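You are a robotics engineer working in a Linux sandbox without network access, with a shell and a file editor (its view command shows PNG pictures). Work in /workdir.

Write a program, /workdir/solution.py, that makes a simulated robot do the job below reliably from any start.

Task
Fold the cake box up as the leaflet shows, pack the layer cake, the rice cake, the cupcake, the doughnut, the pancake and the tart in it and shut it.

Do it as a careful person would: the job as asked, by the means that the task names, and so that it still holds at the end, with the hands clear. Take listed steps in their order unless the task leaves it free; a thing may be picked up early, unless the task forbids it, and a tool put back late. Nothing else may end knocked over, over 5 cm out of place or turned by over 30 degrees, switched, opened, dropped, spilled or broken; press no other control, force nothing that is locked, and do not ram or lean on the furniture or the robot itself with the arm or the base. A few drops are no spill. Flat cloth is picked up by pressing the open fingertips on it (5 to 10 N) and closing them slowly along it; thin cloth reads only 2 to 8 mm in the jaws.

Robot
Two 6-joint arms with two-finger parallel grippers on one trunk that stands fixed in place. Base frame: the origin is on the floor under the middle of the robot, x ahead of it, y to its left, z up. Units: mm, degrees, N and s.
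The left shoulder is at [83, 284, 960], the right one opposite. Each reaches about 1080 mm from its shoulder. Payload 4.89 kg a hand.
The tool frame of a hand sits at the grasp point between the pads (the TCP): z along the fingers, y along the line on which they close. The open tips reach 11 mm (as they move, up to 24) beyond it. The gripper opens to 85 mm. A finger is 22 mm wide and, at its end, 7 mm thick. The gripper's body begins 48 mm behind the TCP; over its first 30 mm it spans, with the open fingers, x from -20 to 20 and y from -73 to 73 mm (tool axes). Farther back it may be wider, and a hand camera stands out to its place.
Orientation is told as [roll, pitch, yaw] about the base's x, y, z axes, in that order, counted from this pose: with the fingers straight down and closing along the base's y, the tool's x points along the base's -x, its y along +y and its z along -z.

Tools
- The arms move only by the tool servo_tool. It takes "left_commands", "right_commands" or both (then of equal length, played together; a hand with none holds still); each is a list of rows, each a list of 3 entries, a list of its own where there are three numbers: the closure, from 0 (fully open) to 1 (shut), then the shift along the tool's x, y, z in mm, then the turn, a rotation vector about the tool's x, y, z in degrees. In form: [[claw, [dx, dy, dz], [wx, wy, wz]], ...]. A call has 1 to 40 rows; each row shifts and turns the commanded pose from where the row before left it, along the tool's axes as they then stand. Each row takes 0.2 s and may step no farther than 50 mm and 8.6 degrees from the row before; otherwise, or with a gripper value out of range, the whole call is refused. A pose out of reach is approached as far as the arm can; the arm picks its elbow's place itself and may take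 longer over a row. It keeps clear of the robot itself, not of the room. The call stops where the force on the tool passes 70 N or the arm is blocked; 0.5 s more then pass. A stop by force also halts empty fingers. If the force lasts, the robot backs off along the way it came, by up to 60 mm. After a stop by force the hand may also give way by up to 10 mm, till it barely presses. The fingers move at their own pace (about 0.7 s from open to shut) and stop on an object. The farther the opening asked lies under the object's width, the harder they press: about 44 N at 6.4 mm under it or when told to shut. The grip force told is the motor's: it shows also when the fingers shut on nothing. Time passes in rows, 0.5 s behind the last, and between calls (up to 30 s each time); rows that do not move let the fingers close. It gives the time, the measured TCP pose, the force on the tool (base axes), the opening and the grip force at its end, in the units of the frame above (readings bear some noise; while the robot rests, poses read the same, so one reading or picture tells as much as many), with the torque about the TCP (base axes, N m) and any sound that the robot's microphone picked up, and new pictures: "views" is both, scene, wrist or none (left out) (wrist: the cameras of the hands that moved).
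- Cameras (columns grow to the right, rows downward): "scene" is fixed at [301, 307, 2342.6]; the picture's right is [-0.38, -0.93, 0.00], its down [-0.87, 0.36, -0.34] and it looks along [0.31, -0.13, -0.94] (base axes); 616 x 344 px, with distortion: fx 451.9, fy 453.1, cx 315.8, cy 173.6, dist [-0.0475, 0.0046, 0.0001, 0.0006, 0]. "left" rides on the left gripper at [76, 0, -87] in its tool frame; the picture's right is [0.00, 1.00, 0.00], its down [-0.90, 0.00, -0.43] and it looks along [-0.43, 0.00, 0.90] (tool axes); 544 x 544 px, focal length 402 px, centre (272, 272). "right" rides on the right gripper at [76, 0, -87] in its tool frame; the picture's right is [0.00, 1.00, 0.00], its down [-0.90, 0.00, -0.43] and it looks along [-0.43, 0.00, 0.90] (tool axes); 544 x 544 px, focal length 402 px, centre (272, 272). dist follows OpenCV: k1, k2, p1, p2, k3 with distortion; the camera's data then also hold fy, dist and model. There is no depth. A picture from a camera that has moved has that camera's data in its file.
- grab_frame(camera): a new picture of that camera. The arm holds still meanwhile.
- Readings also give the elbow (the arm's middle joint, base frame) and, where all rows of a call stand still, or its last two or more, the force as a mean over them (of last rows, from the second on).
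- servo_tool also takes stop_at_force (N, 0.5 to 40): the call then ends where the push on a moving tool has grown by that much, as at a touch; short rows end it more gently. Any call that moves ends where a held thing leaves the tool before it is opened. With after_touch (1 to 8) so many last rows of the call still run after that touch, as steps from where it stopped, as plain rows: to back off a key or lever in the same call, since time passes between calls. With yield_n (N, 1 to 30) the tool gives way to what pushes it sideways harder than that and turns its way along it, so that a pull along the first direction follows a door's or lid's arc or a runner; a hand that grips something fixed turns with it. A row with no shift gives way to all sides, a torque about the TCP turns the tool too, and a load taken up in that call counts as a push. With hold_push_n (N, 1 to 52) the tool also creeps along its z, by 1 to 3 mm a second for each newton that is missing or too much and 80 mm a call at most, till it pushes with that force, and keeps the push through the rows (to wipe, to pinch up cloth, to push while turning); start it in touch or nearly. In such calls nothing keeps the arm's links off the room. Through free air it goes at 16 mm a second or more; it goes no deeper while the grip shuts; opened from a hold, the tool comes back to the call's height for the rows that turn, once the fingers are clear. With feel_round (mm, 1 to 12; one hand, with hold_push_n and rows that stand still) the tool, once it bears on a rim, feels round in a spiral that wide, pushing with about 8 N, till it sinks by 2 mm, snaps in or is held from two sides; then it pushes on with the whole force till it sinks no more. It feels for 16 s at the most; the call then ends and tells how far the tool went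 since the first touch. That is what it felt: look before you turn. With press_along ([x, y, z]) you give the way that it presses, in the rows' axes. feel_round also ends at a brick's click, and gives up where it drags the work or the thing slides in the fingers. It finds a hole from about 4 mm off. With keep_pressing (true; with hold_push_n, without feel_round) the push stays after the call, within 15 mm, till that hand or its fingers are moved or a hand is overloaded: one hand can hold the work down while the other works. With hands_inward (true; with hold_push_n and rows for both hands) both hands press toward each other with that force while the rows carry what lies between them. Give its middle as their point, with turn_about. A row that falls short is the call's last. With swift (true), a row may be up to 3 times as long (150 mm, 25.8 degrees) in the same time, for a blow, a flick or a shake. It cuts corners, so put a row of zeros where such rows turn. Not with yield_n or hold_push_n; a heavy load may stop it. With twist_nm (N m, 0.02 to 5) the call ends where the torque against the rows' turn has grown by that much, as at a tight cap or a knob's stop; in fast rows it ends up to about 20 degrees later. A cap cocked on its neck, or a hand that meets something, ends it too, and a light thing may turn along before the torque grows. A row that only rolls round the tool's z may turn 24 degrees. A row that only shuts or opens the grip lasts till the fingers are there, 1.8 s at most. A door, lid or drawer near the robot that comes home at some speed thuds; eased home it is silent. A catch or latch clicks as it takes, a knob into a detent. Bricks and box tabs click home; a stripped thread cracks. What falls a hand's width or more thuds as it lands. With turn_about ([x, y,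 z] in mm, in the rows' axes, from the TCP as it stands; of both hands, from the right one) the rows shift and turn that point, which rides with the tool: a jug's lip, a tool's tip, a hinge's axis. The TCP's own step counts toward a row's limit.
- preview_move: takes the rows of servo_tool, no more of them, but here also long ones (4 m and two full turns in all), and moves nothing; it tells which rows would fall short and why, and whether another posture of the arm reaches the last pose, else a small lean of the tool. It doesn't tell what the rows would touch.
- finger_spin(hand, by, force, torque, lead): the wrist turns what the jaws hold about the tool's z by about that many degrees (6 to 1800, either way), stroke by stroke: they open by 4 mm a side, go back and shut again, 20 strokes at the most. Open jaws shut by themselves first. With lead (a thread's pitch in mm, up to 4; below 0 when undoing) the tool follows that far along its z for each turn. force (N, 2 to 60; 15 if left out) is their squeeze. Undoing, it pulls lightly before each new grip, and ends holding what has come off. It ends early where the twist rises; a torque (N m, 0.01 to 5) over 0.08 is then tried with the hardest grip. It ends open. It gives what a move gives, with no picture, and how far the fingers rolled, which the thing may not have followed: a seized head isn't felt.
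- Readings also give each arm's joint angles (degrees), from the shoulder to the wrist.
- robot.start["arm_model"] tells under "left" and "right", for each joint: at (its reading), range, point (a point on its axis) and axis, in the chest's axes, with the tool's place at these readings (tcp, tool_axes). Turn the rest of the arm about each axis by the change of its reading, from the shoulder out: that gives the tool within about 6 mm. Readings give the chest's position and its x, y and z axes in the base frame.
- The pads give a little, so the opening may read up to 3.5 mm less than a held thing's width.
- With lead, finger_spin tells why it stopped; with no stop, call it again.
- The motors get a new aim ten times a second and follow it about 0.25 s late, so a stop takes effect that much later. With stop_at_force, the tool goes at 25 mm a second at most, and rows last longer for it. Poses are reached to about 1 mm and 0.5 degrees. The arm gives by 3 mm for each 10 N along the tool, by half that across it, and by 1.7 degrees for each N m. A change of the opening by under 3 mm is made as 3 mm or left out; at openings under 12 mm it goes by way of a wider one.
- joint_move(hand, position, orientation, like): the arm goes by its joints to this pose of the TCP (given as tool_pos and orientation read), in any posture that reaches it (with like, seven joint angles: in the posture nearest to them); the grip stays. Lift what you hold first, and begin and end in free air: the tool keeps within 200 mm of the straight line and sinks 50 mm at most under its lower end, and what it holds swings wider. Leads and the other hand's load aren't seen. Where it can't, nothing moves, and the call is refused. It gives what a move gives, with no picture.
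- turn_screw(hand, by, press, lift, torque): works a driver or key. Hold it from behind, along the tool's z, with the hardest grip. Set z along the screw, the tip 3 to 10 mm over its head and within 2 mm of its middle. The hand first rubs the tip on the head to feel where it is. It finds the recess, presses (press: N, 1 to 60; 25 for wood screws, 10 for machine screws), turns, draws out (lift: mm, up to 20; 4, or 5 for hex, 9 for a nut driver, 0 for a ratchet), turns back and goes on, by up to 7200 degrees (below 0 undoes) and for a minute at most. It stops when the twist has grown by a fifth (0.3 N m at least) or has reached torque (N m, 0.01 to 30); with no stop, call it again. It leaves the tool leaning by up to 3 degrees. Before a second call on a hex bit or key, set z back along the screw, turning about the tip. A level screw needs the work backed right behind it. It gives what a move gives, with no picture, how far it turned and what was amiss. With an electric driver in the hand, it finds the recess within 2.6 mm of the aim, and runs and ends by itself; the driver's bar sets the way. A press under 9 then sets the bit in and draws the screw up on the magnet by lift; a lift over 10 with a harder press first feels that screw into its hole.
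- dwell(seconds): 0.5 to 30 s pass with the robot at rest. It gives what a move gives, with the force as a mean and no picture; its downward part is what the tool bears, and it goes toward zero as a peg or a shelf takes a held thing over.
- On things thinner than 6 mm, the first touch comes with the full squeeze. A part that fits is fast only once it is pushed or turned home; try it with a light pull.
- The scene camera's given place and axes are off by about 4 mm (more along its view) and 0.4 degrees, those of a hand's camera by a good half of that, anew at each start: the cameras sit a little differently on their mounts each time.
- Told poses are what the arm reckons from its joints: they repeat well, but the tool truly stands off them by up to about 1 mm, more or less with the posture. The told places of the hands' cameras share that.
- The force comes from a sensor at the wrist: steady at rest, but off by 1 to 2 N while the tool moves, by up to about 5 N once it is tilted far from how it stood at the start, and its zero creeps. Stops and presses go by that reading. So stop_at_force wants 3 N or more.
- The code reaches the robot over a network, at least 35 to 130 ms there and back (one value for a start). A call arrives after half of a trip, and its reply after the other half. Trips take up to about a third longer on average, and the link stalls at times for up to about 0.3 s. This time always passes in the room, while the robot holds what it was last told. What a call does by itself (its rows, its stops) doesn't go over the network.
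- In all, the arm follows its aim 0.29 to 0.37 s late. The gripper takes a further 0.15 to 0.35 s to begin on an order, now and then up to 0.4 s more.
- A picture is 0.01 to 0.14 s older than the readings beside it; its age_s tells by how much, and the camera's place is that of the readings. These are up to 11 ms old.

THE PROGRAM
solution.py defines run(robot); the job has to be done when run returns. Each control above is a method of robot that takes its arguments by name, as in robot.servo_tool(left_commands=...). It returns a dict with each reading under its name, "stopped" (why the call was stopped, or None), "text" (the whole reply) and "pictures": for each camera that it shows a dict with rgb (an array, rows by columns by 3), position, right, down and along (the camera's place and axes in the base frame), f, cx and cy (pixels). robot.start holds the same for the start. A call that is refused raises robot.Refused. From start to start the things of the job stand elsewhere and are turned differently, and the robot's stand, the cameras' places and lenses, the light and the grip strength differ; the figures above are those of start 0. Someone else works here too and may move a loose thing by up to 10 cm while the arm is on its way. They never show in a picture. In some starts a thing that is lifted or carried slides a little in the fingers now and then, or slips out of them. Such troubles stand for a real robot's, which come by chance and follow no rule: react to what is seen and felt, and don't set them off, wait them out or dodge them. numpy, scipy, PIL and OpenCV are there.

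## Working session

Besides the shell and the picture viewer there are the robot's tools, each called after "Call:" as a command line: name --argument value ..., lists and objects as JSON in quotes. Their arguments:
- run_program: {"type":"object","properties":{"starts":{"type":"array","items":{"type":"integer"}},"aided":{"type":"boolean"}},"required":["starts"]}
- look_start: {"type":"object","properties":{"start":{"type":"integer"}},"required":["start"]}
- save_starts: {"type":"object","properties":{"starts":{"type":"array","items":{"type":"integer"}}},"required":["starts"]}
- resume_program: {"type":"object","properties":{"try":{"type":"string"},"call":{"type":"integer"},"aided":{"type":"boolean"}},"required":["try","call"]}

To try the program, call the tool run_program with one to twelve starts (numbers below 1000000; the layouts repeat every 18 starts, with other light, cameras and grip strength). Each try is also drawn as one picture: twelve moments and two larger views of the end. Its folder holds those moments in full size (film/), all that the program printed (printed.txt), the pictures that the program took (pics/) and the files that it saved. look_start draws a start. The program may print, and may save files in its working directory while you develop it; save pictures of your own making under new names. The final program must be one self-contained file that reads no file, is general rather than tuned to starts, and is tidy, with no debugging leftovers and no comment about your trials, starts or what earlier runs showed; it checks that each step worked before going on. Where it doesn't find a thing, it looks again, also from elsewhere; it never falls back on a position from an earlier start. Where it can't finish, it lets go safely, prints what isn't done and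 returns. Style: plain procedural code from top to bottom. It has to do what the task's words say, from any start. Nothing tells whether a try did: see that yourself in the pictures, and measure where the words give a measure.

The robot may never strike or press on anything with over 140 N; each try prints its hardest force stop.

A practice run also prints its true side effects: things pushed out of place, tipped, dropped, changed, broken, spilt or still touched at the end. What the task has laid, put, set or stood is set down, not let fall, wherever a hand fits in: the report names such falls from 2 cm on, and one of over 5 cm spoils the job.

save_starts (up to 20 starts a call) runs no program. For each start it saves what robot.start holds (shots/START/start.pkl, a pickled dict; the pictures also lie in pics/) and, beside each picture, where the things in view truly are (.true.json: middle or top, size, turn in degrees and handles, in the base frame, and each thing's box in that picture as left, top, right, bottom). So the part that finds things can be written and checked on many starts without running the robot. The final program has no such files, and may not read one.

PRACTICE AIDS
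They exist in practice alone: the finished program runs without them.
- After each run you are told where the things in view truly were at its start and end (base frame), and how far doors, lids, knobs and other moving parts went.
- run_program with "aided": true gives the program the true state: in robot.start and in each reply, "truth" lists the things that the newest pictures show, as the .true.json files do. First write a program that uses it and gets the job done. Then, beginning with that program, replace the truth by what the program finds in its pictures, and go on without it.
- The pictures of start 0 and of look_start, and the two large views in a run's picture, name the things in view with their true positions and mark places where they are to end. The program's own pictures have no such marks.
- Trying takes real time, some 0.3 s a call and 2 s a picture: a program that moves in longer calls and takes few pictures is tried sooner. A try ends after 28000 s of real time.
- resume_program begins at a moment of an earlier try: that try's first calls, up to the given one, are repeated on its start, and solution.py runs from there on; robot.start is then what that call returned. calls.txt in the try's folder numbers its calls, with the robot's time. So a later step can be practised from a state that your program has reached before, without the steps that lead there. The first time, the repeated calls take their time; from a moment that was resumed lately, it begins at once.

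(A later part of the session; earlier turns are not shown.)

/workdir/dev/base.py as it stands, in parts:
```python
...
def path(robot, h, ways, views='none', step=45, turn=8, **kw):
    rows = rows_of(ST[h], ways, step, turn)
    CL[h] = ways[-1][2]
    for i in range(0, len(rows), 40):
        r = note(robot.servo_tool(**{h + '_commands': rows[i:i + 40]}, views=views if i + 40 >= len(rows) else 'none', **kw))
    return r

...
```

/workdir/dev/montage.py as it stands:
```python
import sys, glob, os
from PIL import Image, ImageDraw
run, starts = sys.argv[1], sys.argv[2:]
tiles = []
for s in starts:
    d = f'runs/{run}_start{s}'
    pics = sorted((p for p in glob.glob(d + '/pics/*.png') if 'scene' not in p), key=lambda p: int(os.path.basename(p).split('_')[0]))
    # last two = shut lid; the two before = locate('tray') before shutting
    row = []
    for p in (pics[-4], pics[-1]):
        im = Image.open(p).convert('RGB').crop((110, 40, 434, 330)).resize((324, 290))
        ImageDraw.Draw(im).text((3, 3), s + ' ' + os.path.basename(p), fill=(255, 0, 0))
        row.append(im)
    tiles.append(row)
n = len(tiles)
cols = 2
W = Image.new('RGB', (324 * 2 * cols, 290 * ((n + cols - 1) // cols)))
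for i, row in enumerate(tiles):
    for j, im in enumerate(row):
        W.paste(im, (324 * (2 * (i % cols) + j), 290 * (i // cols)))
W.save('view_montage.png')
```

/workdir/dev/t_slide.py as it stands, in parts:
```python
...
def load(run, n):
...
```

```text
truly, at the start (base frame, mm): cake box middle [784.0, 136.0, 741.0], turned 169.0 degrees; layer cake middle [862.0, 413.0, 765.0], turned 65.0 degrees; cake box inside top [783.0, 134.0, 743.0], turned 169.0 degrees; rice cake middle [798.0, -318.0, 765.0], turned -73.0 degrees; cupcake middle [792.0, 461.0, 767.0], turned 53.0 degrees; doughnut middle [882.0, -307.0, 760.0], turned -85.0 degrees; pancake middle [722.0, 510.0, 761.0], turned 68.0 degrees; tart middle [967.0, -296.0, 761.0], turned -70.0 degrees; cake box lid flap middle [729.0, -161.0, 741.0], turned to 0.0 degrees (shut 90.0, open 0.0); cake box right lid wing middle [637.0, -50.0, 741.0], turned to 0.0 degrees (shut 90.0, open 0.0); cake box right front ear middle [685.0, 264.0, 741.0], turned to -0.0 degrees (shut 90.0, open 0.0); cake box lid middle [746.0, -67.0, 741.0], turned to 0.0 degrees (shut 90.0, open 0.0); cake box right side middle [665.0, 158.0, 741.0], turned to 0.0 degrees (shut 90.0, open 0.0); cake box left lid wing middle [854.0, -90.0, 741.0], turned to 0.0 degrees (shut 90.0, open 0.0); leaf board middle [882.0, -307.0, 745.0], turned -80.0 degrees; cake box back wall middle [764.0, 32.0, 741.0], turned to -0.0 degrees (shut 90.0, open 0.0)
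truly, at the end (base frame, mm): cake box middle [706.0, 87.0, 741.0], turned -180.0 degrees; cake box inside top [706.0, 85.0, 743.0], turned -180.0 degrees; leaf board middle [792.0, 461.0, 745.0], turned 58.0 degrees; cake box wall top middle [706.0, 165.0, 789.0], turned to 93.6 degrees (shut 90.0, open 0.0); leaf board middle [882.0, -307.0, 745.0], turned -80.0 degrees; cake box front wall middle [706.0, 169.0, 766.0], turned to 89.4 degrees (shut 90.0, open 0.0); cake box back wall middle [706.0, 4.0, 766.0], turned to 87.5 degrees (shut 90.0, open 0.0); cake box inner wall middle [706.0, 162.0, 765.0], turned to 85.5 degrees (shut 90.0, open 0.0); cake box right front ear middle [638.0, 165.0, 766.0], turned to 89.6 degrees (shut 90.0, open 0.0); cake box right back ear middle [637.0, 8.0, 766.0], turned to 89.4 degrees (shut 90.0, open 0.0); cake box lid flap middle [706.0, 157.0, 763.0], turned to 84.7 degrees (shut 90.0, open 0.0); cake box lid middle [706.0, 80.0, 786.0], turned to 94.9 degrees (shut 90.0, open 0.0); cake box right lid wing middle [616.0, 82.0, 768.0], turned to 94.9 degrees (shut 90.0, open 0.0); cake box right side middle [610.0, 86.0, 766.0], turned to 89.9 degrees (shut 90.0, open 0.0); cake box left lid wing middle [797.0, 83.0, 768.0], turned to 94.5 degrees (shut 90.0, open 0.0); cake box left side middle [803.0, 87.0, 766.0], turned to 89.7 degrees (shut 90.0, open 0.0)
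truly, parts that move: cake box lid flap turns from 90 (shut) to 0 (open) degrees: 0 at the start, 0 to 106.3 on the way, 84.7 at the end; cake box right lid wing turns from 90 (shut) to 0 (open) degrees: 0 at the start, -0.2 to 162.9 on the way, 94.9 at the end; cake box right front ear turns from 90 (shut) to 0 (open) degrees: -0 at the start, -33.7 to 156 on the way, 89.6 at the end; cake box lid turns from 90 (shut) to 0 (open) degrees: 0 at the start, -1.2 to 94.9 on the way, 94.9 at the end; cake box right side turns from 90 (shut) to 0 (open) degrees: 0 at the start, -0.5 to 147.9 on the way, 89.9 at the end; cake box left lid wing turns from 90 (shut) to 0 (open) degrees: 0 at the start, 0 to 162.3 on the way, 94.5 at the end; cake box back wall turns from 90 (shut) to 0 (open) degrees: -0 at the start, -0 to 90.7 on the way, 87.5 at the end; cake box right back ear turns from 90 (shut) to 0 (open) degrees: 0 at the start, -33.6 to 160.8 on the way, 89.4 at the end
The box is folded, packed and shut.

start 182: the program ran to its end; ended at 837 s after 388 calls; force stops 0; side effects: none; picture: runs/082_start182/film.png
truly, at the start (base frame, mm): cake box middle [838.0, 115.0, 741.0], turned 154.0 degrees; layer cake middle [810.0, 428.0, 765.0], turned -34.0 degrees; cake box inside top [837.0, 114.0, 743.0], turned 154.0 degrees; rice cake middle [746.0, -427.0, 765.0], turned -20.0 degrees; cupcake middle [868.0, 490.0, 767.0], turned -46.0 degrees; doughnut middle [788.0, -353.0, 760.0], turned -32.0 degrees; pancake middle [927.0, 552.0, 761.0], turned -31.0 degrees; tart middle [829.0, -278.0, 761.0], turned -17.0 degrees; cake box right lid wing middle [647.0, -25.0, 741.0], turned to 0.0 degrees (shut 90.0, open 0.0); cake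 box lid flap middle [706.0, -157.0, 741.0], turned to 0.0 degrees (shut 90.0, open 0.0); cake box right front ear middle [777.0, 264.0, 741.0], turned to -0.0 degrees (shut 90.0, open 0.0); cake box right side middle [729.0, 168.0, 741.0], turned to 0.0 degrees (shut 90.0, open 0.0); cake box lid middle [748.0, -70.0, 741.0], turned to 0.0 degrees (shut 90.0, open 0.0); cake box right back ear middle [684.0, 73.0, 741.0], turned to 0.0 degrees (shut 90.0, open 0.0); cake box front wall middle [884.0, 210.0, 741.0], turned to -0.0 degrees (shut 90.0, open 0.0); cake box wall top middle [896.0, 235.0, 741.0], turned to -0.0 degrees (shut 90.0, open 0.0)
truly, at the end (base frame, mm): cake box middle [756.0, 131.0, 741.0], turned 180.0 degrees; cake box inside top [756.0, 129.0, 743.0], turned 180.0 degrees; leaf board middle [868.0, 490.0, 745.0], turned -41.0 degrees; leaf board middle [788.0, -353.0, 745.0], turned -27.0 degrees; cake box wall top middle [757.0, 209.0, 789.0], turned to 94.4 degrees (shut 90.0, open 0.0); cake box front wall middle [757.0, 213.0, 766.0], turned to 89.4 degrees (shut 90.0, open 0.0); cake box inner wall middle [757.0, 206.0, 765.0], turned to 84.7 degrees (shut 90.0, open 0.0); cake box back wall middle [756.0, 48.0, 766.0], turned to 87.6 degrees (shut 90.0, open 0.0); cake box right front ear middle [690.0, 210.0, 765.0], turned to 89.6 degrees (shut 90.0, open 0.0); cake box lid flap middle [757.0, 201.0, 763.0], turned to 84.7 degrees (shut 90.0, open 0.0); cake box lid middle [756.0, 124.0, 786.0], turned to 94.9 degrees (shut 90.0, open 0.0); cake box right lid wing middle [666.0, 127.0, 768.0], turned to 95.8 degrees (shut 90.0, open 0.0); cake box right side middle [660.0, 131.0, 766.0], turned to 90.1 degrees (shut 90.0, open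 0.0); cake box left side middle [853.0, 130.0, 766.0], turned to 89.7 degrees (shut 90.0, open 0.0); cake box left lid wing middle [847.0, 126.0, 768.0], turned to 95.4 degrees (shut 90.0, open 0.0)
truly, parts that move: cake box right lid wing turns from 90 (shut) to 0 (open) degrees: 0 at the start, -0.4 to 164.1 on the way, 95.8 at the end; cake box lid flap turns from 90 (shut) to 0 (open) degrees: 0 at the start, 0 to 104.9 on the way, 84.7 at the end; cake box right front ear turns from 90 (shut) to 0 (open) degrees: -0 at the start, -40.1 to 155.2 on the way, 89.6 at the end; cake box right side turns from 90 (shut) to 0 (open) degrees: 0 at the start, -0.3 to 149.5 on the way, 90.1 at the end; cake box lid turns from 90 (shut) to 0 (open) degrees: 0 at the start, -1.3 to 94.9 on the way, 94.9 at the end; cake box right back ear turns from 90 (shut) to 0 (open) degrees: 0 at the start, -40.1 to 160.5 on the way, 89.4 at the end; cake box front wall turns from 90 (shut) to 0 (open) degrees: -0 at the start, -0 to 90.5 on the way, 89.4 at the end; cake box wall top turns from 90 (shut) to 0 (open) degrees: -0 at the start, -0 to 98 on the way, 94.4 at the end
The box is folded, packed and shut.

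start 185: the program ran to its end; ended at 909 s after 430 calls; force stops 0; side effects: none; picture: runs/082_start185/film.png
truly, at the start (base frame, mm): cake box middle [788.0, -121.0, 741.0], turned 10.0 degrees; layer cake middle [885.0, 280.0, 765.0], turned 73.0 degrees; cake box inside top [788.0, -119.0, 743.0], turned 10.0 degrees; rice cake middle [805.0, -437.0, 765.0], turned -86.0 degrees; cupcake middle [809.0, 318.0, 767.0], turned 61.0 degrees; doughnut middle [890.0, -446.0, 760.0], turned -98.0 degrees; pancake middle [733.0, 357.0, 761.0], turned 76.0 degrees; tart middle [975.0, -455.0, 761.0], turned -83.0 degrees; cake box left front ear middle [688.0, -247.0, 741.0], turned to -0.0 degrees (shut 90.0, open 0.0); cake box left side middle [669.0, -142.0, 741.0], turned to 0.0 degrees (shut 90.0, open 0.0); cake box left lid wing middle [644.0, 66.0, 741.0], turned to 0.0 degrees (shut 90.0, open 0.0); cake box inner wall middle [815.0, -279.0, 741.0], turned to 0.0 degrees (shut 90.0, open 0.0); cake box wall top middle [811.0, -252.0, 741.0], turned to -0.0 degrees (shut 90.0, open 0.0); cake box lid flap middle [737.0, 177.0, 741.0], turned to 0.0 degrees (shut 90.0, open 0.0); cake box front wall middle [806.0, -225.0, 741.0], turned to -0.0 degrees (shut 90.0, open 0.0); cake box lid middle [753.0, 82.0, 741.0], turned to 0.0 degrees (shut 90.0, open 0.0)
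truly, at the end (base frame, mm): cake box middle [707.0, -71.0, 741.0], turned 1.0 degrees; layer cake middle [763.0, -102.0, 758.0], turned 92.0 degrees; cake box inside top [707.0, -70.0, 743.0], turned 1.0 degrees; rice cake middle [654.0, -105.0, 758.0], turned -88.0 degrees; cupcake middle [710.0, -98.0, 760.0], turned 70.0 degrees; doughnut middle [650.0, -42.0, 753.0], turned -95.0 degrees; pancake middle [709.0, -32.0, 754.0], turned 92.0 degrees; tart middle [757.0, -39.0, 754.0], turned -79.0 degrees; leaf board middle [809.0, 318.0, 745.0], turned 66.0 degrees; cake box wall top middle [708.0, -150.0, 790.0], turned to 87.1 degrees (shut 90.0, open 0.0); leaf board middle [890.0, -446.0, 745.0], turned -93.0 degrees; cake box front wall middle [708.0, -153.0, 766.0], turned to 89.4 degrees (shut 90.0, open 0.0); cake box inner wall middle [708.0, -146.0, 766.0], turned to 92.1 degrees (shut 90.0, open 0.0); cake box back wall middle [705.0, 11.0, 766.0], turned to 87.6 degrees (shut 90.0, open 0.0); cake box lid flap middle [708.0, -142.0, 765.0], turned to 85.4 degrees (shut 90.0, open 0.0); cake box left back ear middle [636.0, 6.0, 766.0], turned to 89.6 degrees (shut 90.0, open 0.0)
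truly, parts that move: cake box left front ear turns from 90 (shut) to 0 (open) degrees: -0 at the start, -37.3 to 159.4 on the way, 89.6 at the end; cake box left side turns from 90 (shut) to 0 (open) degrees: 0 at the start, -0.5 to 148.8 on the way, 89.6 at the end; cake box left lid wing turns from 90 (shut) to 0 (open) degrees: 0 at the start, -0.2 to 162.1 on the way, 95 at the end; cake box inner wall turns from 90 (shut) to 0 (open) degrees: 0 at the start, 0 to 109 on the way, 92.1 at the end; cake box wall top turns from 90 (shut) to 0 (open) degrees: -0 at the start, -0 to 97.9 on the way, 87.1 at the end; cake box lid flap turns from 90 (shut) to 0 (open) degrees: 0 at the start, 0 to 102.7 on the way, 85.4 at the end; cake box front wall turns from 90 (shut) to 0 (open) degrees: -0 at the start, -0 to 90.5 on the way, 89.4 at the end; cake box lid turns from 90 (shut) to 0 (open) degrees: 0 at the start, -1.2 to 94.3 on the way, 94.3 at the end
The box is folded, packed and shut.

start 186: the program ran to its end; ended at 835 s after 392 calls; force stops 0; side effects: none; picture: runs/082_start186/film.png
truly, at the start (base frame, mm): cake box middle [767.0, 5.0, 741.0], turned -161.0 degrees; layer cake middle [711.0, 414.0, 765.0], turned -85.0 degrees; cake box inside top [767.0, 3.0, 743.0], turned -161.0 degrees; rice cake middle [755.0, -373.0, 765.0], turned -153.0 degrees; cupcake middle [796.0, 407.0, 767.0], turned -97.0 degrees; doughnut middle [781.0, -455.0, 760.0], turned -165.0 degrees; pancake middle [881.0, 401.0, 761.0], turned -82.0 degrees; tart middle [807.0, -536.0, 761.0], turned -150.0 degrees; cake box right front ear middle [618.0, 68.0, 741.0], turned to -0.0 degrees (shut 90.0, open 0.0); cake box inner wall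 middle [716.0, 156.0, 741.0], turned to 0.0 degrees (shut 90.0, open 0.0); cake box right back ear middle [686.0, -133.0, 741.0], turned to 0.0 degrees (shut 90.0, open 0.0); cake box wall top middle [725.0, 131.0, 741.0], turned to -0.0 degrees (shut 90.0, open 0.0); cake box right lid wing middle [729.0, -229.0, 741.0], turned to 0.0 degrees (shut 90.0, open 0.0); cake box front wall middle [733.0, 105.0, 741.0], turned to -0.0 degrees (shut 90.0, open 0.0); cake box right side middle [652.0, -34.0, 741.0], turned to 0.0 degrees (shut 90.0, open 0.0); leaf board middle [796.0, 407.0, 745.0], turned -92.0 degrees
truly, at the end (base frame, mm): cake box middle [706.0, 78.0, 741.0], turned -180.0 degrees; cake box inside top [706.0, 76.0, 743.0], turned -180.0 degrees; leaf board middle [796.0, 407.0, 745.0], turned -92.0 degrees; cake box wall top middle [706.0, 157.0, 790.0], turned to 88.6 degrees (shut 90.0, open 0.0); leaf board middle [781.0, -455.0, 745.0], turned -160.0 degrees; cake box front wall middle [706.0, 160.0, 766.0], turned to 89.4 degrees (shut 90.0, open 0.0); cake box back wall middle [707.0, -5.0, 766.0], turned to 87.9 degrees (shut 90.0, open 0.0); cake box inner wall middle [706.0, 153.0, 766.0], turned to 90.6 degrees (shut 90.0, open 0.0); cake box right front ear middle [639.0, 156.0, 766.0], turned to 89.6 degrees (shut 90.0, open 0.0); cake box lid flap middle [706.0, 148.0, 765.0], turned to 85.9 degrees (shut 90.0, open 0.0); cake box right back ear middle [637.0, 1.0, 766.0], turned to 93.1 degrees (shut 90.0, open 0.0); cake box lid middle [707.0, 71.0, 787.0], turned to 93.8 degrees (shut 90.0, open 0.0); cake box right lid wing middle [616.0, 73.0, 769.0], turned to 95.6 degrees (shut 90.0, open 0.0); cake box right side middle [610.0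, 77.0, 766.0], turned to 89.9 degrees (shut 90.0, open 0.0); cake box left lid wing middle [797.0, 74.0, 769.0], turned to 95.1 degrees (shut 90.0, open 0.0); cake box left side middle [803.0, 79.0, 766.0], turned to 89.6 degrees (shut 90.0, open 0.0)
truly, parts that move: cake box right front ear turns from 90 (shut) to 0 (open) degrees: -0 at the start, -38.1 to 153.9 on the way, 89.6 at the end; cake box inner wall turns from 90 (shut) to 0 (open) degrees: 0 at the start, 0 to 107.1 on the way, 90.6 at the end; cake box right back ear turns from 90 (shut) to 0 (open) degrees: 0 at the start, -38.1 to 160.9 on the way, 93.1 at the end; cake box wall top turns from 90 (shut) to 0 (open) degrees: -0 at the start, -0 to 98.1 on the way, 88.6 at the end; cake box right lid wing turns from 90 (shut) to 0 (open) degrees: 0 at the start, 0 to 162.9 on the way, 95.6 at the end; cake box front wall turns from 90 (shut) to 0 (open) degrees: -0 at the start, -0 to 90.5 on the way, 89.4 at the end; cake box right side turns from 90 (shut) to 0 (open) degrees: 0 at the start, -0.6 to 149 on the way, 89.9 at the end; cake box back wall turns from 90 (shut) to 0 (open) degrees: -0 at the start, -0 to 90.7 on the way, 87.9 at the end
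The box is folded, packed and shut.

start 195: the program ran to its end; ended at 833 s after 387 calls; force stops 0; side effects: none; picture: runs/082_start195/film.png
truly, at the start (base frame, mm): cake box middle [772.0, 45.0, 741.0], turned -161.0 degrees; layer cake middle [873.0, 461.0, 765.0], turned 106.0 degrees; cake box inside top [773.0, 44.0, 743.0], turned -161.0 degrees; rice cake middle [837.0, -469.0, 765.0], turned 47.0 degrees; cupcake middle [788.0, 451.0, 767.0], turned 94.0 degrees; doughnut middle [785.0, -401.0, 760.0], turned 35.0 degrees; pancake middle [703.0, 442.0, 761.0], turned 109.0 degrees; tart middle [733.0, -334.0, 761.0], turned 50.0 degrees; cake box right lid wing middle [736.0, -189.0, 741.0], turned to 0.0 degrees (shut 90.0, open 0.0); cake box right back ear middle [692.0, -93.0, 741.0], turned to 0.0 degrees (shut 90.0, open 0.0); cake box right side middle [658.0, 6.0, 741.0], turned to 0.0 degrees (shut 90.0, open 0.0); cake box inner wall middle [720.0, 197.0, 741.0], turned to 0.0 degrees (shut 90.0, open 0.0); cake box lid middle [839.0, -150.0, 741.0], turned to 0.0 degrees (shut 90.0, open 0.0); cake box back wall middle [807.0, -55.0, 741.0], turned to -0.0 degrees (shut 90.0, open 0.0); cake box wall top middle [729.0, 171.0, 741.0], turned to -0.0 degrees (shut 90.0, open 0.0); cake box right front ear middle [623.0, 108.0, 741.0], turned to -0.0 degrees (shut 90.0, open 0.0)
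truly, at the end (base frame, mm): cake box middle [708.0, 92.0, 741.0], turned 179.0 degrees; cake box inside top [707.0, 90.0, 743.0], turned 179.0 degrees; leaf board middle [788.0, 451.0, 745.0], turned 99.0 degrees; leaf board middle [785.0, -401.0, 745.0], turned 40.0 degrees; cake box wall top middle [709.0, 171.0, 789.0], turned to 94.3 degrees (shut 90.0, open 0.0); cake box front wall middle [709.0, 174.0, 766.0], turned to 89.4 degrees (shut 90.0, open 0.0); cake box back wall middle [706.0, 9.0, 766.0], turned to 87.6 degrees (shut 90.0, open 0.0); cake box inner wall middle [709.0, 167.0, 765.0], turned to 84.8 degrees (shut 90.0, open 0.0); cake box right front ear middle [642.0, 172.0, 766.0], turned to 89.6 degrees (shut 90.0, open 0.0); cake box lid flap middle [709.0, 162.0, 764.0], turned to 85.3 degrees (shut 90.0, open 0.0); cake box lid middle [707.0, 85.0, 787.0], turned to 94.4 degrees (shut 90.0, open 0.0); cake box right lid wing middle [617.0, 90.0, 768.0], turned to 95.7 degrees (shut 90.0, open 0.0); cake box right side middle [611.0, 94.0, 766.0], turned to 89.8 degrees (shut 90.0, open 0.0); cake box left lid wing middle [797.0, 85.0, 768.0], turned to 96.2 degrees (shut 90.0, open 0.0); cake box left side middle [804.0, 90.0, 766.0], turned to 89.7 degrees (shut 90.0, open 0.0)
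truly, parts that move: cake box right lid wing turns from 90 (shut) to 0 (open) degrees: 0 at the start, 0 to 163.2 on the way, 95.7 at the end; cake box right back ear turns from 90 (shut) to 0 (open) degrees: 0 at the start, -39.8 to 161.1 on the way, 90.9 at the end; cake box right side turns from 90 (shut) to 0 (open) degrees: 0 at the start, 0 to 149.4 on the way, 89.8 at the end; cake box inner wall turns from 90 (shut) to 0 (open) degrees: 0 at the start, 0 to 108.7 on the way, 84.8 at the end; cake box lid turns from 90 (shut) to 0 (open) degrees: 0 at the start, -1.3 to 94.4 on the way, 94.4 at the end; cake box back wall turns from 90 (shut) to 0 (open) degrees: -0 at the start, -0 to 90.7 on the way, 87.6 at the end; cake box wall top turns from 90 (shut) to 0 (open) degrees: -0 at the start, -0 to 97.6 on the way, 94.3 at the end; cake box right front ear turns from 90 (shut) to 0 (open) degrees: -0 at the start, -39.9 to 156.7 on the way, 89.6 at the end
The box is folded, packed and shut.

start 204: the program ran to its end; ended at 872 s after 416 calls; force stops 0; side effects: none; picture: runs/082_start204/film.png
truly, at the start (base frame, mm): cake box middle [767.0, 5.0, 741.0], turned -161.0 degrees; layer cake middle [711.0, 414.0, 765.0], turned -85.0 degrees; cake box inside top [767.0, 3.0, 743.0], turned -161.0 degrees; rice cake middle [755.0, -373.0, 765.0], turned -153.0 degrees; cupcake middle [796.0, 407.0, 767.0], turned -97.0 degrees; doughnut middle [781.0, -455.0, 760.0], turned -165.0 degrees; pancake middle [881.0, 401.0, 761.0], turned -82.0 degrees; tart middle [807.0, -536.0, 761.0], turned -150.0 degrees; cake box right back ear middle [686.0, -133.0, 741.0], turned to 0.0 degrees (shut 90.0, open 0.0); cake box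 right side middle [652.0, -34.0, 741.0], turned to 0.0 degrees (shut 90.0, open 0.0); cake box right lid wing middle [729.0, -229.0, 741.0], turned to 0.0 degrees (shut 90.0, open 0.0); cake box right front ear middle [618.0, 68.0, 741.0], turned to -0.0 degrees (shut 90.0, open 0.0); cake box back wall middle [800.0, -96.0, 741.0], turned to -0.0 degrees (shut 90.0, open 0.0); cake box lid middle [832.0, -191.0, 741.0], turned to 0.0 degrees (shut 90.0, open 0.0)
truly, at the end (base frame, mm): cake box inside top [705.0, 76.0, 743.0], turned 180.0 degrees; leaf board middle [796.0, 407.0, 745.0], turned -92.0 degrees; cake box wall top middle [705.0, 156.0, 789.0], turned to 94.3 degrees (shut 90.0, open 0.0); cake box front wall middle [705.0, 159.0, 766.0], turned to 89.4 degrees (shut 90.0, open 0.0); leaf board middle [781.0, -455.0, 745.0], turned -160.0 degrees; cake box inner wall middle [705.0, 152.0, 765.0], turned to 84.8 degrees (shut 90.0, open 0.0); cake box back wall middle [705.0, -5.0, 766.0], turned to 87.6 degrees (shut 90.0, open 0.0); cake box lid flap middle [705.0, 148.0, 764.0], turned to 85.3 degrees (shut 90.0, open 0.0); cake box lid middle [705.0, 71.0, 787.0], turned to 94.4 degrees (shut 90.0, open 0.0); cake box right side middle [609.0, 78.0, 766.0], turned to 91.4 degrees (shut 90.0, open 0.0); cake box right lid wing middle [615.0, 74.0, 768.0], turned to 95.3 degrees (shut 90.0, open 0.0); cake box left side middle [802.0, 77.0, 766.0], turned to 90.1 degrees (shut 90.0, open 0.0); cake box left lid wing middle [795.0, 73.0, 768.0], turned to 94.8 degrees (shut 90.0, open 0.0)
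truly, parts that move: cake box right back ear turns from 90 (shut) to 0 (open) degrees: 0 at the start, -36.4 to 161.1 on the way, 91.4 at the end; cake box right side turns from 90 (shut) to 0 (open) degrees: 0 at the start, -0.6 to 148.6 on the way, 91.4 at the end; cake box right lid wing turns from 90 (shut) to 0 (open) degrees: 0 at the start, -0.4 to 163.5 on the way, 95.3 at the end; cake box right front ear turns from 90 (shut) to 0 (open) degrees: -0 at the start, -36.4 to 157 on the way, 89.6 at the end; cake box back wall turns from 90 (shut) to 0 (open) degrees: -0 at the start, -0 to 90.7 on the way, 87.6 at the end; cake box lid turns from 90 (shut) to 0 (open) degrees: 0 at the start, -0.5 to 94.4 on the way, 94.4 at the end; cake box inner wall turns from 90 (shut) to 0 (open) degrees: 0 at the start, 0 to 108.9 on the way, 84.8 at the end; cake box wall top turns from 90 (shut) to 0 (open) degrees: -0 at the start, -0 to 97.9 on the way, 94.3 at the end
The box is folded, packed and shut.
```

```bash
cd /workdir && mkdir -p good082 && cp solution.py dev/p[0-9]_*.py good082/ && for n in 169 170 172 173 177 180 181 182 185 186 195 204; do echo -n "$n: "; ls runs/082_start$n/pics/*.png | wc -l; done; python3 dev/montage.py 082 169 170 177 181 182 185 186 195 204 172
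```

```text
169: 76
170: 79
172: 82
173: 81
177: 75
180: 75
181: 75
182: 79
185: 81
186: 77
195: 75
204: 78
```

View /workdir/view_montage.png

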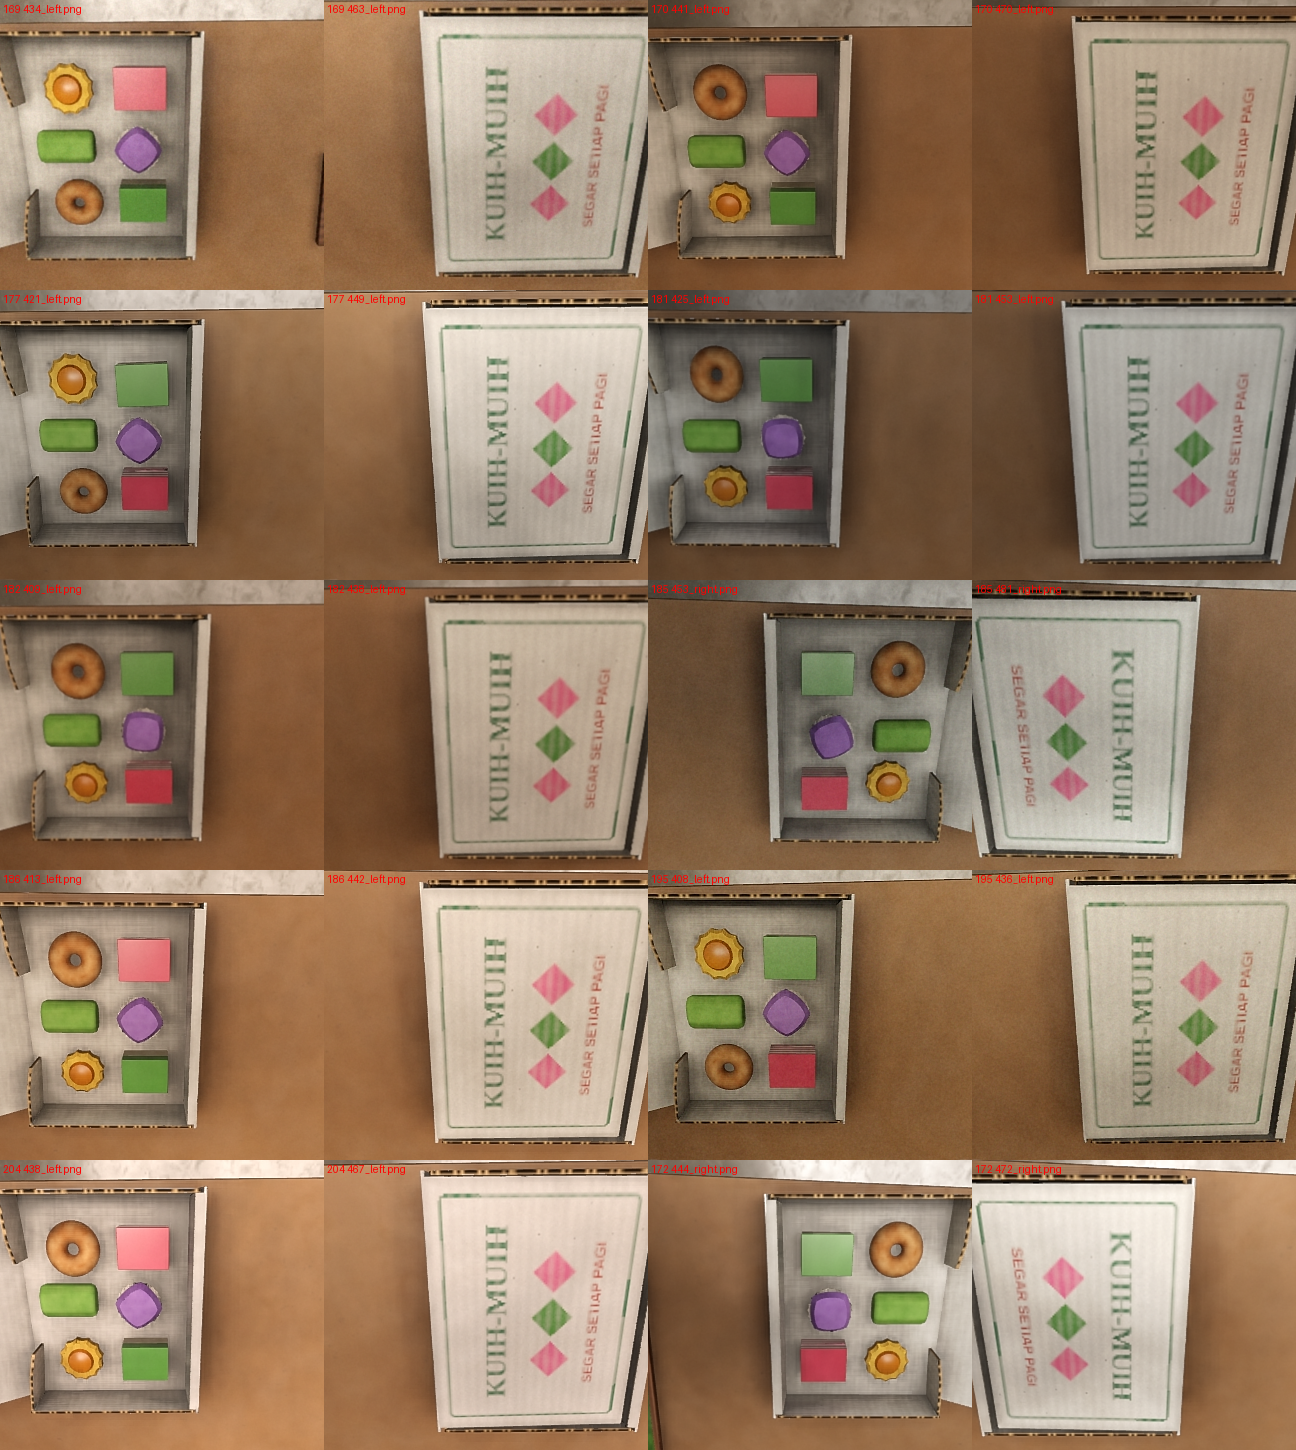

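```bash
cd /workdir && cat > dev/packstrip.py <<'E'
import sys, glob, os, json
from PIL import Image, ImageDraw
run, starts = sys.argv[1], sys.argv[2:]
rows=[]
for s in starts:
    d=f'runs/{run}_start{s}'
    pics = sorted((p for p in glob.glob(d + '/pics/*.png') if 'scene' not in p), key=lambda p: int(os.path.basename(p).split('_')[0]))
    idx=[int(os.path.basename(p).split('_')[0]) for p in pics]
    low=[p for p,i in zip(pics,idx) if i>225 and json.load(open(p[:-4]+'.json'))['position'][2]<1060]
    rows.append((s,low))
s=78; cols=max(len(l) for _,l in rows)
W=Image.new('RGB',(s*cols,s*len(rows)))
for r,(n,low) in enumerate(rows):
    print(n,len(low))
    for c,p in enumerate(low):
        im=Image.open(p).convert('RGB').crop((92,60,452,420)).resize((s,s))
        ImageDraw.Draw(im).text((2,2),(n+' ' if c==0 else '')+os.path.basename(p)[:3],fill=(255,255,0))
        W.paste(im,(s*c,s*r))
W.save('view_strip.png')
E
python3 dev/packstrip.py 082 169 170 172 173 177 180 181 182 185 186 195 204
```

```text
169 19
170 19
172 19
173 18
177 18
180 18
181 18
182 18
185 21
186 18
195 18
204 18
```

View /workdir/view_strip.png

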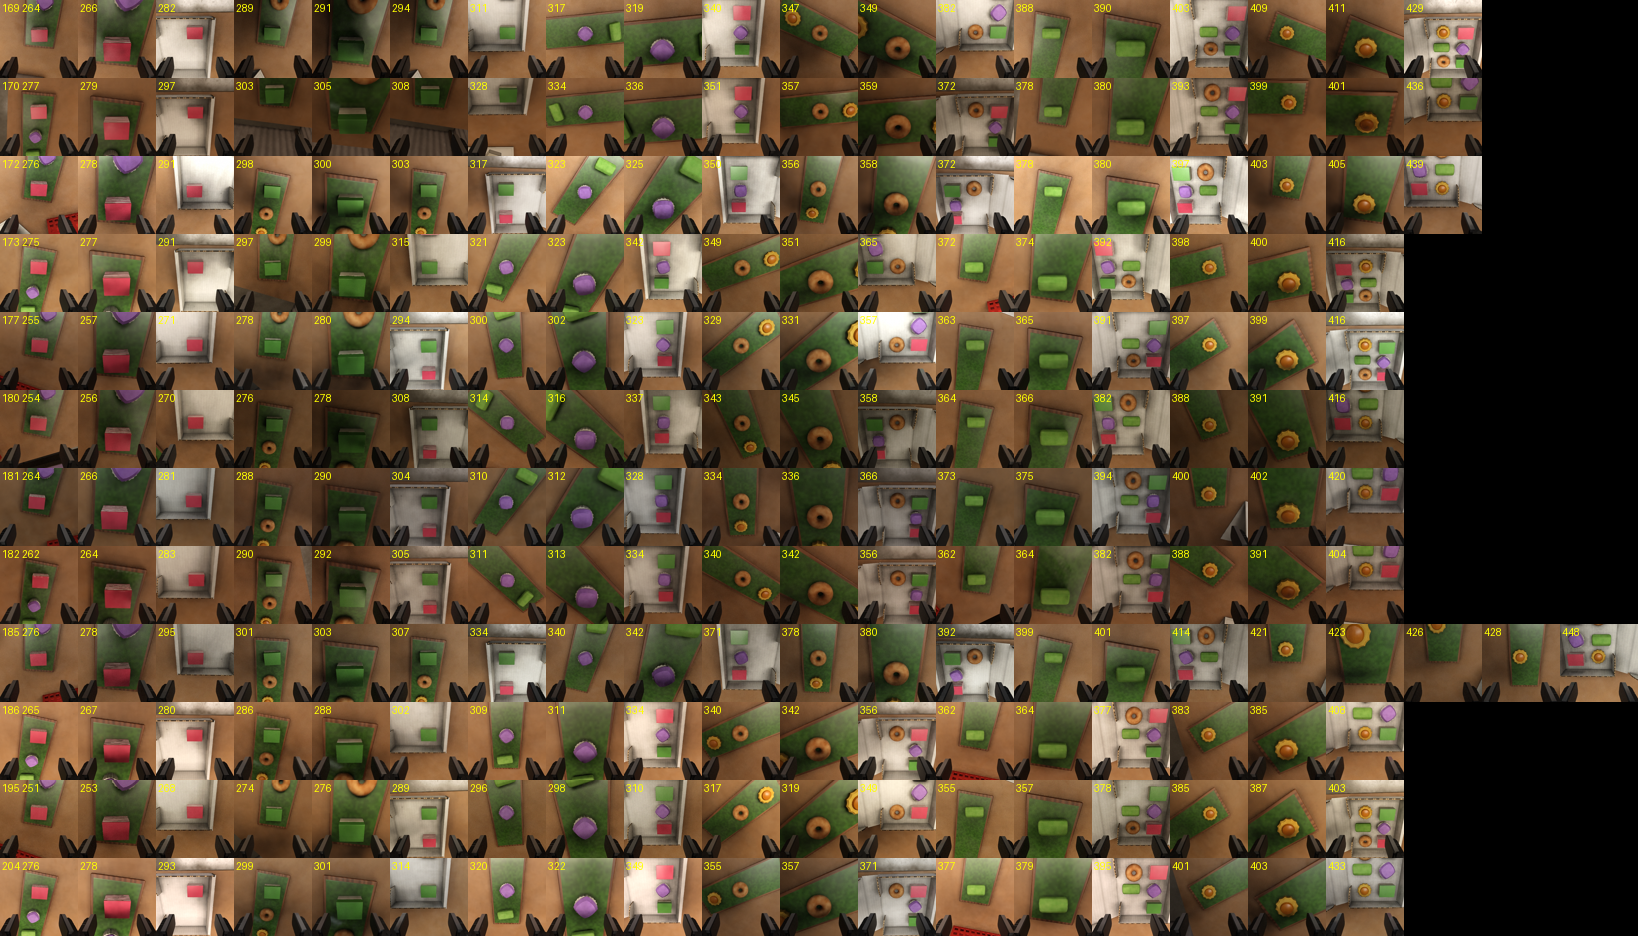

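Call:
run_program --starts '[171,174,175,176,178,179,183,184,188,191,198,200]'

```text
start 171: the program ran to its end; ended at 841 s after 382 calls; force stops 0; side effects: none; picture: runs/083_start171/film.png
truly, at the start (base frame, mm): cake box middle [801.0, 7.0, 741.0], turned 158.0 degrees; layer cake middle [928.0, 481.0, 765.0], turned 126.0 degrees; cake box inside top [800.0, 5.0, 743.0], turned 158.0 degrees; rice cake middle [860.0, -359.0, 765.0], turned 149.0 degrees; cupcake middle [851.0, 443.0, 767.0], turned 114.0 degrees; doughnut middle [804.0, -424.0, 760.0], turned 137.0 degrees; pancake middle [775.0, 405.0, 761.0], turned 129.0 degrees; tart middle [748.0, -488.0, 761.0], turned 152.0 degrees; cake box right front ear middle [729.0, 151.0, 741.0], turned to -0.0 degrees (shut 90.0, open 0.0); cake box right lid wing middle [620.0, -146.0, 741.0], turned to 0.0 degrees (shut 90.0, open 0.0); cake box right side middle [689.0, 52.0, 741.0], turned to 0.0 degrees (shut 90.0, open 0.0); cake box right back ear middle [650.0, -46.0, 741.0], turned to 0.0 degrees (shut 90.0, open 0.0); cake box lid flap middle [689.0, -274.0, 741.0], turned to 0.0 degrees (shut 90.0, open 0.0); cake box lid middle [724.0, -185.0, 741.0], turned to 0.0 degrees (shut 90.0, open 0.0); cake box inner wall middle [860.0, 156.0, 741.0], turned to 0.0 degrees (shut 90.0, open 0.0); cake box wall top middle [850.0, 131.0, 741.0], turned to -0.0 degrees (shut 90.0, open 0.0)
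truly, at the end (base frame, mm): cake box middle [706.0, 61.0, 741.0], turned 180.0 degrees; cake box inside top [706.0, 60.0, 743.0], turned 180.0 degrees; leaf board middle [851.0, 443.0, 745.0], turned 119.0 degrees; leaf board middle [804.0, -424.0, 745.0], turned 142.0 degrees; cake box wall top middle [706.0, 140.0, 789.0], turned to 92.7 degrees (shut 90.0, open 0.0); cake box front wall middle [706.0, 143.0, 766.0], turned to 89.4 degrees (shut 90.0, open 0.0); cake box back wall middle [706.0, -21.0, 766.0], turned to 87.5 degrees (shut 90.0, open 0.0); cake box inner wall middle [706.0, 136.0, 766.0], turned to 86.4 degrees (shut 90.0, open 0.0); cake box right front ear middle [639.0, 140.0, 765.0], turned to 89.6 degrees (shut 90.0, open 0.0); cake box lid flap middle [706.0, 131.0, 765.0], turned to 85.5 degrees (shut 90.0, open 0.0); cake box right back ear middle [637.0, -17.0, 765.0], turned to 89.4 degrees (shut 90.0, open 0.0); cake box lid middle [706.0, 54.0, 787.0], turned to 94.2 degrees (shut 90.0, open 0.0); cake box right lid wing middle [616.0, 57.0, 769.0], turned to 95.0 degrees (shut 90.0, open 0.0); cake box right side middle [610.0, 61.0, 766.0], turned to 90.2 degrees (shut 90.0, open 0.0); cake box left lid wing middle [797.0, 57.0, 769.0], turned to 93.8 degrees (shut 90.0, open 0.0); cake box left side middle [803.0, 61.0, 766.0], turned to 89.7 degrees (shut 90.0, open 0.0)
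truly, parts that move: cake box right front ear turns from 90 (shut) to 0 (open) degrees: -0 at the start, -39.4 to 158.2 on the way, 89.6 at the end; cake box right lid wing turns from 90 (shut) to 0 (open) degrees: 0 at the start, -0.7 to 162.6 on the way, 95 at the end; cake box right side turns from 90 (shut) to 0 (open) degrees: 0 at the start, -0.6 to 149.3 on the way, 90.2 at the end; cake box right back ear turns from 90 (shut) to 0 (open) degrees: 0 at the start, -39.3 to 158.8 on the way, 89.4 at the end; cake box lid flap turns from 90 (shut) to 0 (open) degrees: 0 at the start, 0 to 104.4 on the way, 85.5 at the end; cake box lid turns from 90 (shut) to 0 (open) degrees: 0 at the start, -1.3 to 94.2 on the way, 94.2 at the end; cake box inner wall turns from 90 (shut) to 0 (open) degrees: 0 at the start, 0 to 109.1 on the way, 86.4 at the end; cake box wall top turns from 90 (shut) to 0 (open) degrees: -0 at the start, -0 to 98 on the way, 92.7 at the end
The box is folded, packed and shut.

start 174: the program ran to its end; ended at 817 s after 379 calls; force stops 0; side effects: none; picture: runs/083_start174/film.png
truly, at the start (base frame, mm): cake box middle [768.0, 37.0, 741.0], turned -179.0 degrees; layer cake middle [779.0, 330.0, 765.0], turned -80.0 degrees; cake box inside top [769.0, 36.0, 743.0], turned -179.0 degrees; rice cake middle [744.0, -498.0, 765.0], turned -107.0 degrees; cupcake middle [864.0, 330.0, 767.0], turned -92.0 degrees; doughnut middle [820.0, -536.0, 760.0], turned -119.0 degrees; pancake middle [950.0, 330.0, 761.0], turned -77.0 degrees; tart middle [897.0, -573.0, 761.0], turned -104.0 degrees; cake box right lid wing middle [663.0, -174.0, 741.0], turned to 0.0 degrees (shut 90.0, open 0.0); cake box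 right back ear middle [651.0, -71.0, 741.0], turned to 0.0 degrees (shut 90.0, open 0.0); cake box lid flap middle [776.0, -265.0, 741.0], turned to 0.0 degrees (shut 90.0, open 0.0); cake box lid middle [773.0, -169.0, 741.0], turned to 0.0 degrees (shut 90.0, open 0.0); cake box back wall middle [771.0, -68.0, 741.0], turned to -0.0 degrees (shut 90.0, open 0.0); cake box right side middle [648.0, 35.0, 741.0], turned to 0.0 degrees (shut 90.0, open 0.0); cake box left lid wing middle [884.0, -169.0, 741.0], turned to 0.0 degrees (shut 90.0, open 0.0)
truly, at the end (base frame, mm): cake box inside top [706.0, 62.0, 743.0], turned 180.0 degrees; leaf board middle [864.0, 330.0, 745.0], turned -87.0 degrees; cake box wall top middle [706.0, 142.0, 789.0], turned to 93.9 degrees (shut 90.0, open 0.0); cake box front wall middle [706.0, 145.0, 766.0], turned to 89.4 degrees (shut 90.0, open 0.0); cake box back wall middle [705.0, -19.0, 766.0], turned to 87.6 degrees (shut 90.0, open 0.0); cake box inner wall middle [706.0, 138.0, 765.0], turned to 85.3 degrees (shut 90.0, open 0.0); cake box right front ear middle [639.0, 142.0, 766.0], turned to 89.6 degrees (shut 90.0, open 0.0); cake box lid flap middle [706.0, 133.0, 764.0], turned to 85.2 degrees (shut 90.0, open 0.0); box leaflet middle [1032.0, -179.0, 873.0], turned -92.0 degrees; cake box lid middle [706.0, 56.0, 787.0], turned to 94.4 degrees (shut 90.0, open 0.0); leaf board middle [820.0, -536.0, 745.0], turned -114.0 degrees; cake box right lid wing middle [616.0, 59.0, 768.0], turned to 96.0 degrees (shut 90.0, open 0.0); cake box right side middle [609.0, 64.0, 766.0], turned to 90.0 degrees (shut 90.0, open 0.0); cake box left lid wing middle [796.0, 58.0, 768.0], turned to 94.5 degrees (shut 90.0, open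 0.0); cake box left side middle [802.0, 63.0, 766.0], turned to 89.7 degrees (shut 90.0, open 0.0)
truly, parts that move: cake box right lid wing turns from 90 (shut) to 0 (open) degrees: 0 at the start, 0 to 164 on the way, 96 at the end; cake box right back ear turns from 90 (shut) to 0 (open) degrees: 0 at the start, -35.2 to 161.4 on the way, 90.3 at the end; cake box lid flap turns from 90 (shut) to 0 (open) degrees: 0 at the start, 0 to 103.9 on the way, 85.2 at the end; cake box lid turns from 90 (shut) to 0 (open) degrees: 0 at the start, -1.2 to 94.4 on the way, 94.4 at the end; cake box back wall turns from 90 (shut) to 0 (open) degrees: -0 at the start, -0 to 90.7 on the way, 87.6 at the end; cake box right side turns from 90 (shut) to 0 (open) degrees: 0 at the start, -0.2 to 148.3 on the way, 90 at the end; cake box left lid wing turns from 90 (shut) to 0 (open) degrees: 0 at the start, 0 to 161.3 on the way, 94.5 at the end; cake box right front ear turns from 90 (shut) to 0 (open) degrees: -0 at the start, -35.3 to 155.8 on the way, 89.6 at the end
The box is folded, packed and shut.

start 175: the program ran to its end; ended at 850 s after 395 calls; force stops 0; side effects: none; picture: runs/083_start175/film.png
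truly, at the start (base frame, mm): cake box middle [810.0, -118.0, 741.0], turned 175.0 degrees; layer cake middle [727.0, 442.0, 765.0], turned -142.0 degrees; cake box inside top [810.0, -119.0, 743.0], turned 175.0 degrees; rice cake middle [1038.0, -536.0, 765.0], turned 120.0 degrees; cupcake middle [768.0, 367.0, 767.0], turned -154.0 degrees; doughnut middle [959.0, -566.0, 760.0], turned 108.0 degrees; pancake middle [808.0, 292.0, 761.0], turned -139.0 degrees; tart middle [879.0, -596.0, 761.0], turned 123.0 degrees; cake box right front ear middle [700.0, 0.0, 741.0], turned to -0.0 degrees (shut 90.0, open 0.0); cake box right side middle [690.0, -107.0, 741.0], turned to 0.0 degrees (shut 90.0, open 0.0); cake box inner wall middle [825.0, 42.0, 741.0], turned to 0.0 degrees (shut 90.0, open 0.0); cake box wall top middle [822.0, 15.0, 741.0], turned to -0.0 degrees (shut 90.0, open 0.0); cake box front wall middle [820.0, -12.0, 741.0], turned to -0.0 degrees (shut 90.0, open 0.0); leaf board middle [768.0, 367.0, 745.0], turned -149.0 degrees
truly, at the end (base frame, mm): cake box middle [708.0, 55.0, 741.0], turned 179.0 degrees; cake box inside top [708.0, 54.0, 743.0], turned 179.0 degrees; leaf board middle [768.0, 367.0, 745.0], turned -149.0 degrees; cake box wall top middle [710.0, 134.0, 790.0], turned to 90.1 degrees (shut 90.0, open 0.0); cake box front wall middle [710.0, 137.0, 766.0], turned to 89.4 degrees (shut 90.0, open 0.0); cake box back wall middle [706.0, -27.0, 766.0], turned to 87.5 degrees (shut 90.0, open 0.0); cake box inner wall middle [710.0, 130.0, 766.0], turned to 89.0 degrees (shut 90.0, open 0.0); cake box right front ear middle [642.0, 135.0, 766.0], turned to 89.6 degrees (shut 90.0, open 0.0); cake box lid flap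 middle [710.0, 125.0, 765.0], turned to 85.6 degrees (shut 90.0, open 0.0); cake box right back ear middle [637.0, -21.0, 766.0], turned to 90.1 degrees (shut 90.0, open 0.0); cake box lid middle [708.0, 48.0, 787.0], turned to 94.1 degrees (shut 90.0, open 0.0); cake box right lid wing middle [618.0, 53.0, 769.0], turned to 94.6 degrees (shut 90.0, open 0.0); cake box right side middle [611.0, 57.0, 766.0], turned to 89.5 degrees (shut 90.0, open 0.0); cake box left lid wing middle [799.0, 49.0, 769.0], turned to 94.6 degrees (shut 90.0, open 0.0); cake box left side middle [805.0, 53.0, 766.0], turned to 89.5 degrees (shut 90.0, open 0.0)
truly, parts that move: cake box right front ear turns from 90 (shut) to 0 (open) degrees: -0 at the start, -28.7 to 156.8 on the way, 89.6 at the end; cake box right side turns from 90 (shut) to 0 (open) degrees: 0 at the start, -2.1 to 146.9 on the way, 89.5 at the end; cake box inner wall turns from 90 (shut) to 0 (open) degrees: 0 at the start, 0 to 109 on the way, 89 at the end; cake box wall top turns from 90 (shut) to 0 (open) degrees: -0 at the start, -0 to 98 on the way, 90.1 at the end; cake box front wall turns from 90 (shut) to 0 (open) degrees: -0 at the start, -0 to 90.3 on the way, 89.4 at the end; cake box right back ear turns from 90 (shut) to 0 (open) degrees: 0 at the start, -28.7 to 161.1 on the way, 90.1 at the end; cake box right lid wing turns from 90 (shut) to 0 (open) degrees: 0 at the start, -0.1 to 161.6 on the way, 94.6 at the end; cake box back wall turns from 90 (shut) to 0 (open) degrees: -0 at the start, -0 to 90.7 on the way, 87.5 at the end
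The box is folded, packed and shut.

start 176: the program ran to its end; ended at 889 s after 408 calls; force stops 0; side effects: none; picture: runs/083_start176/film.png
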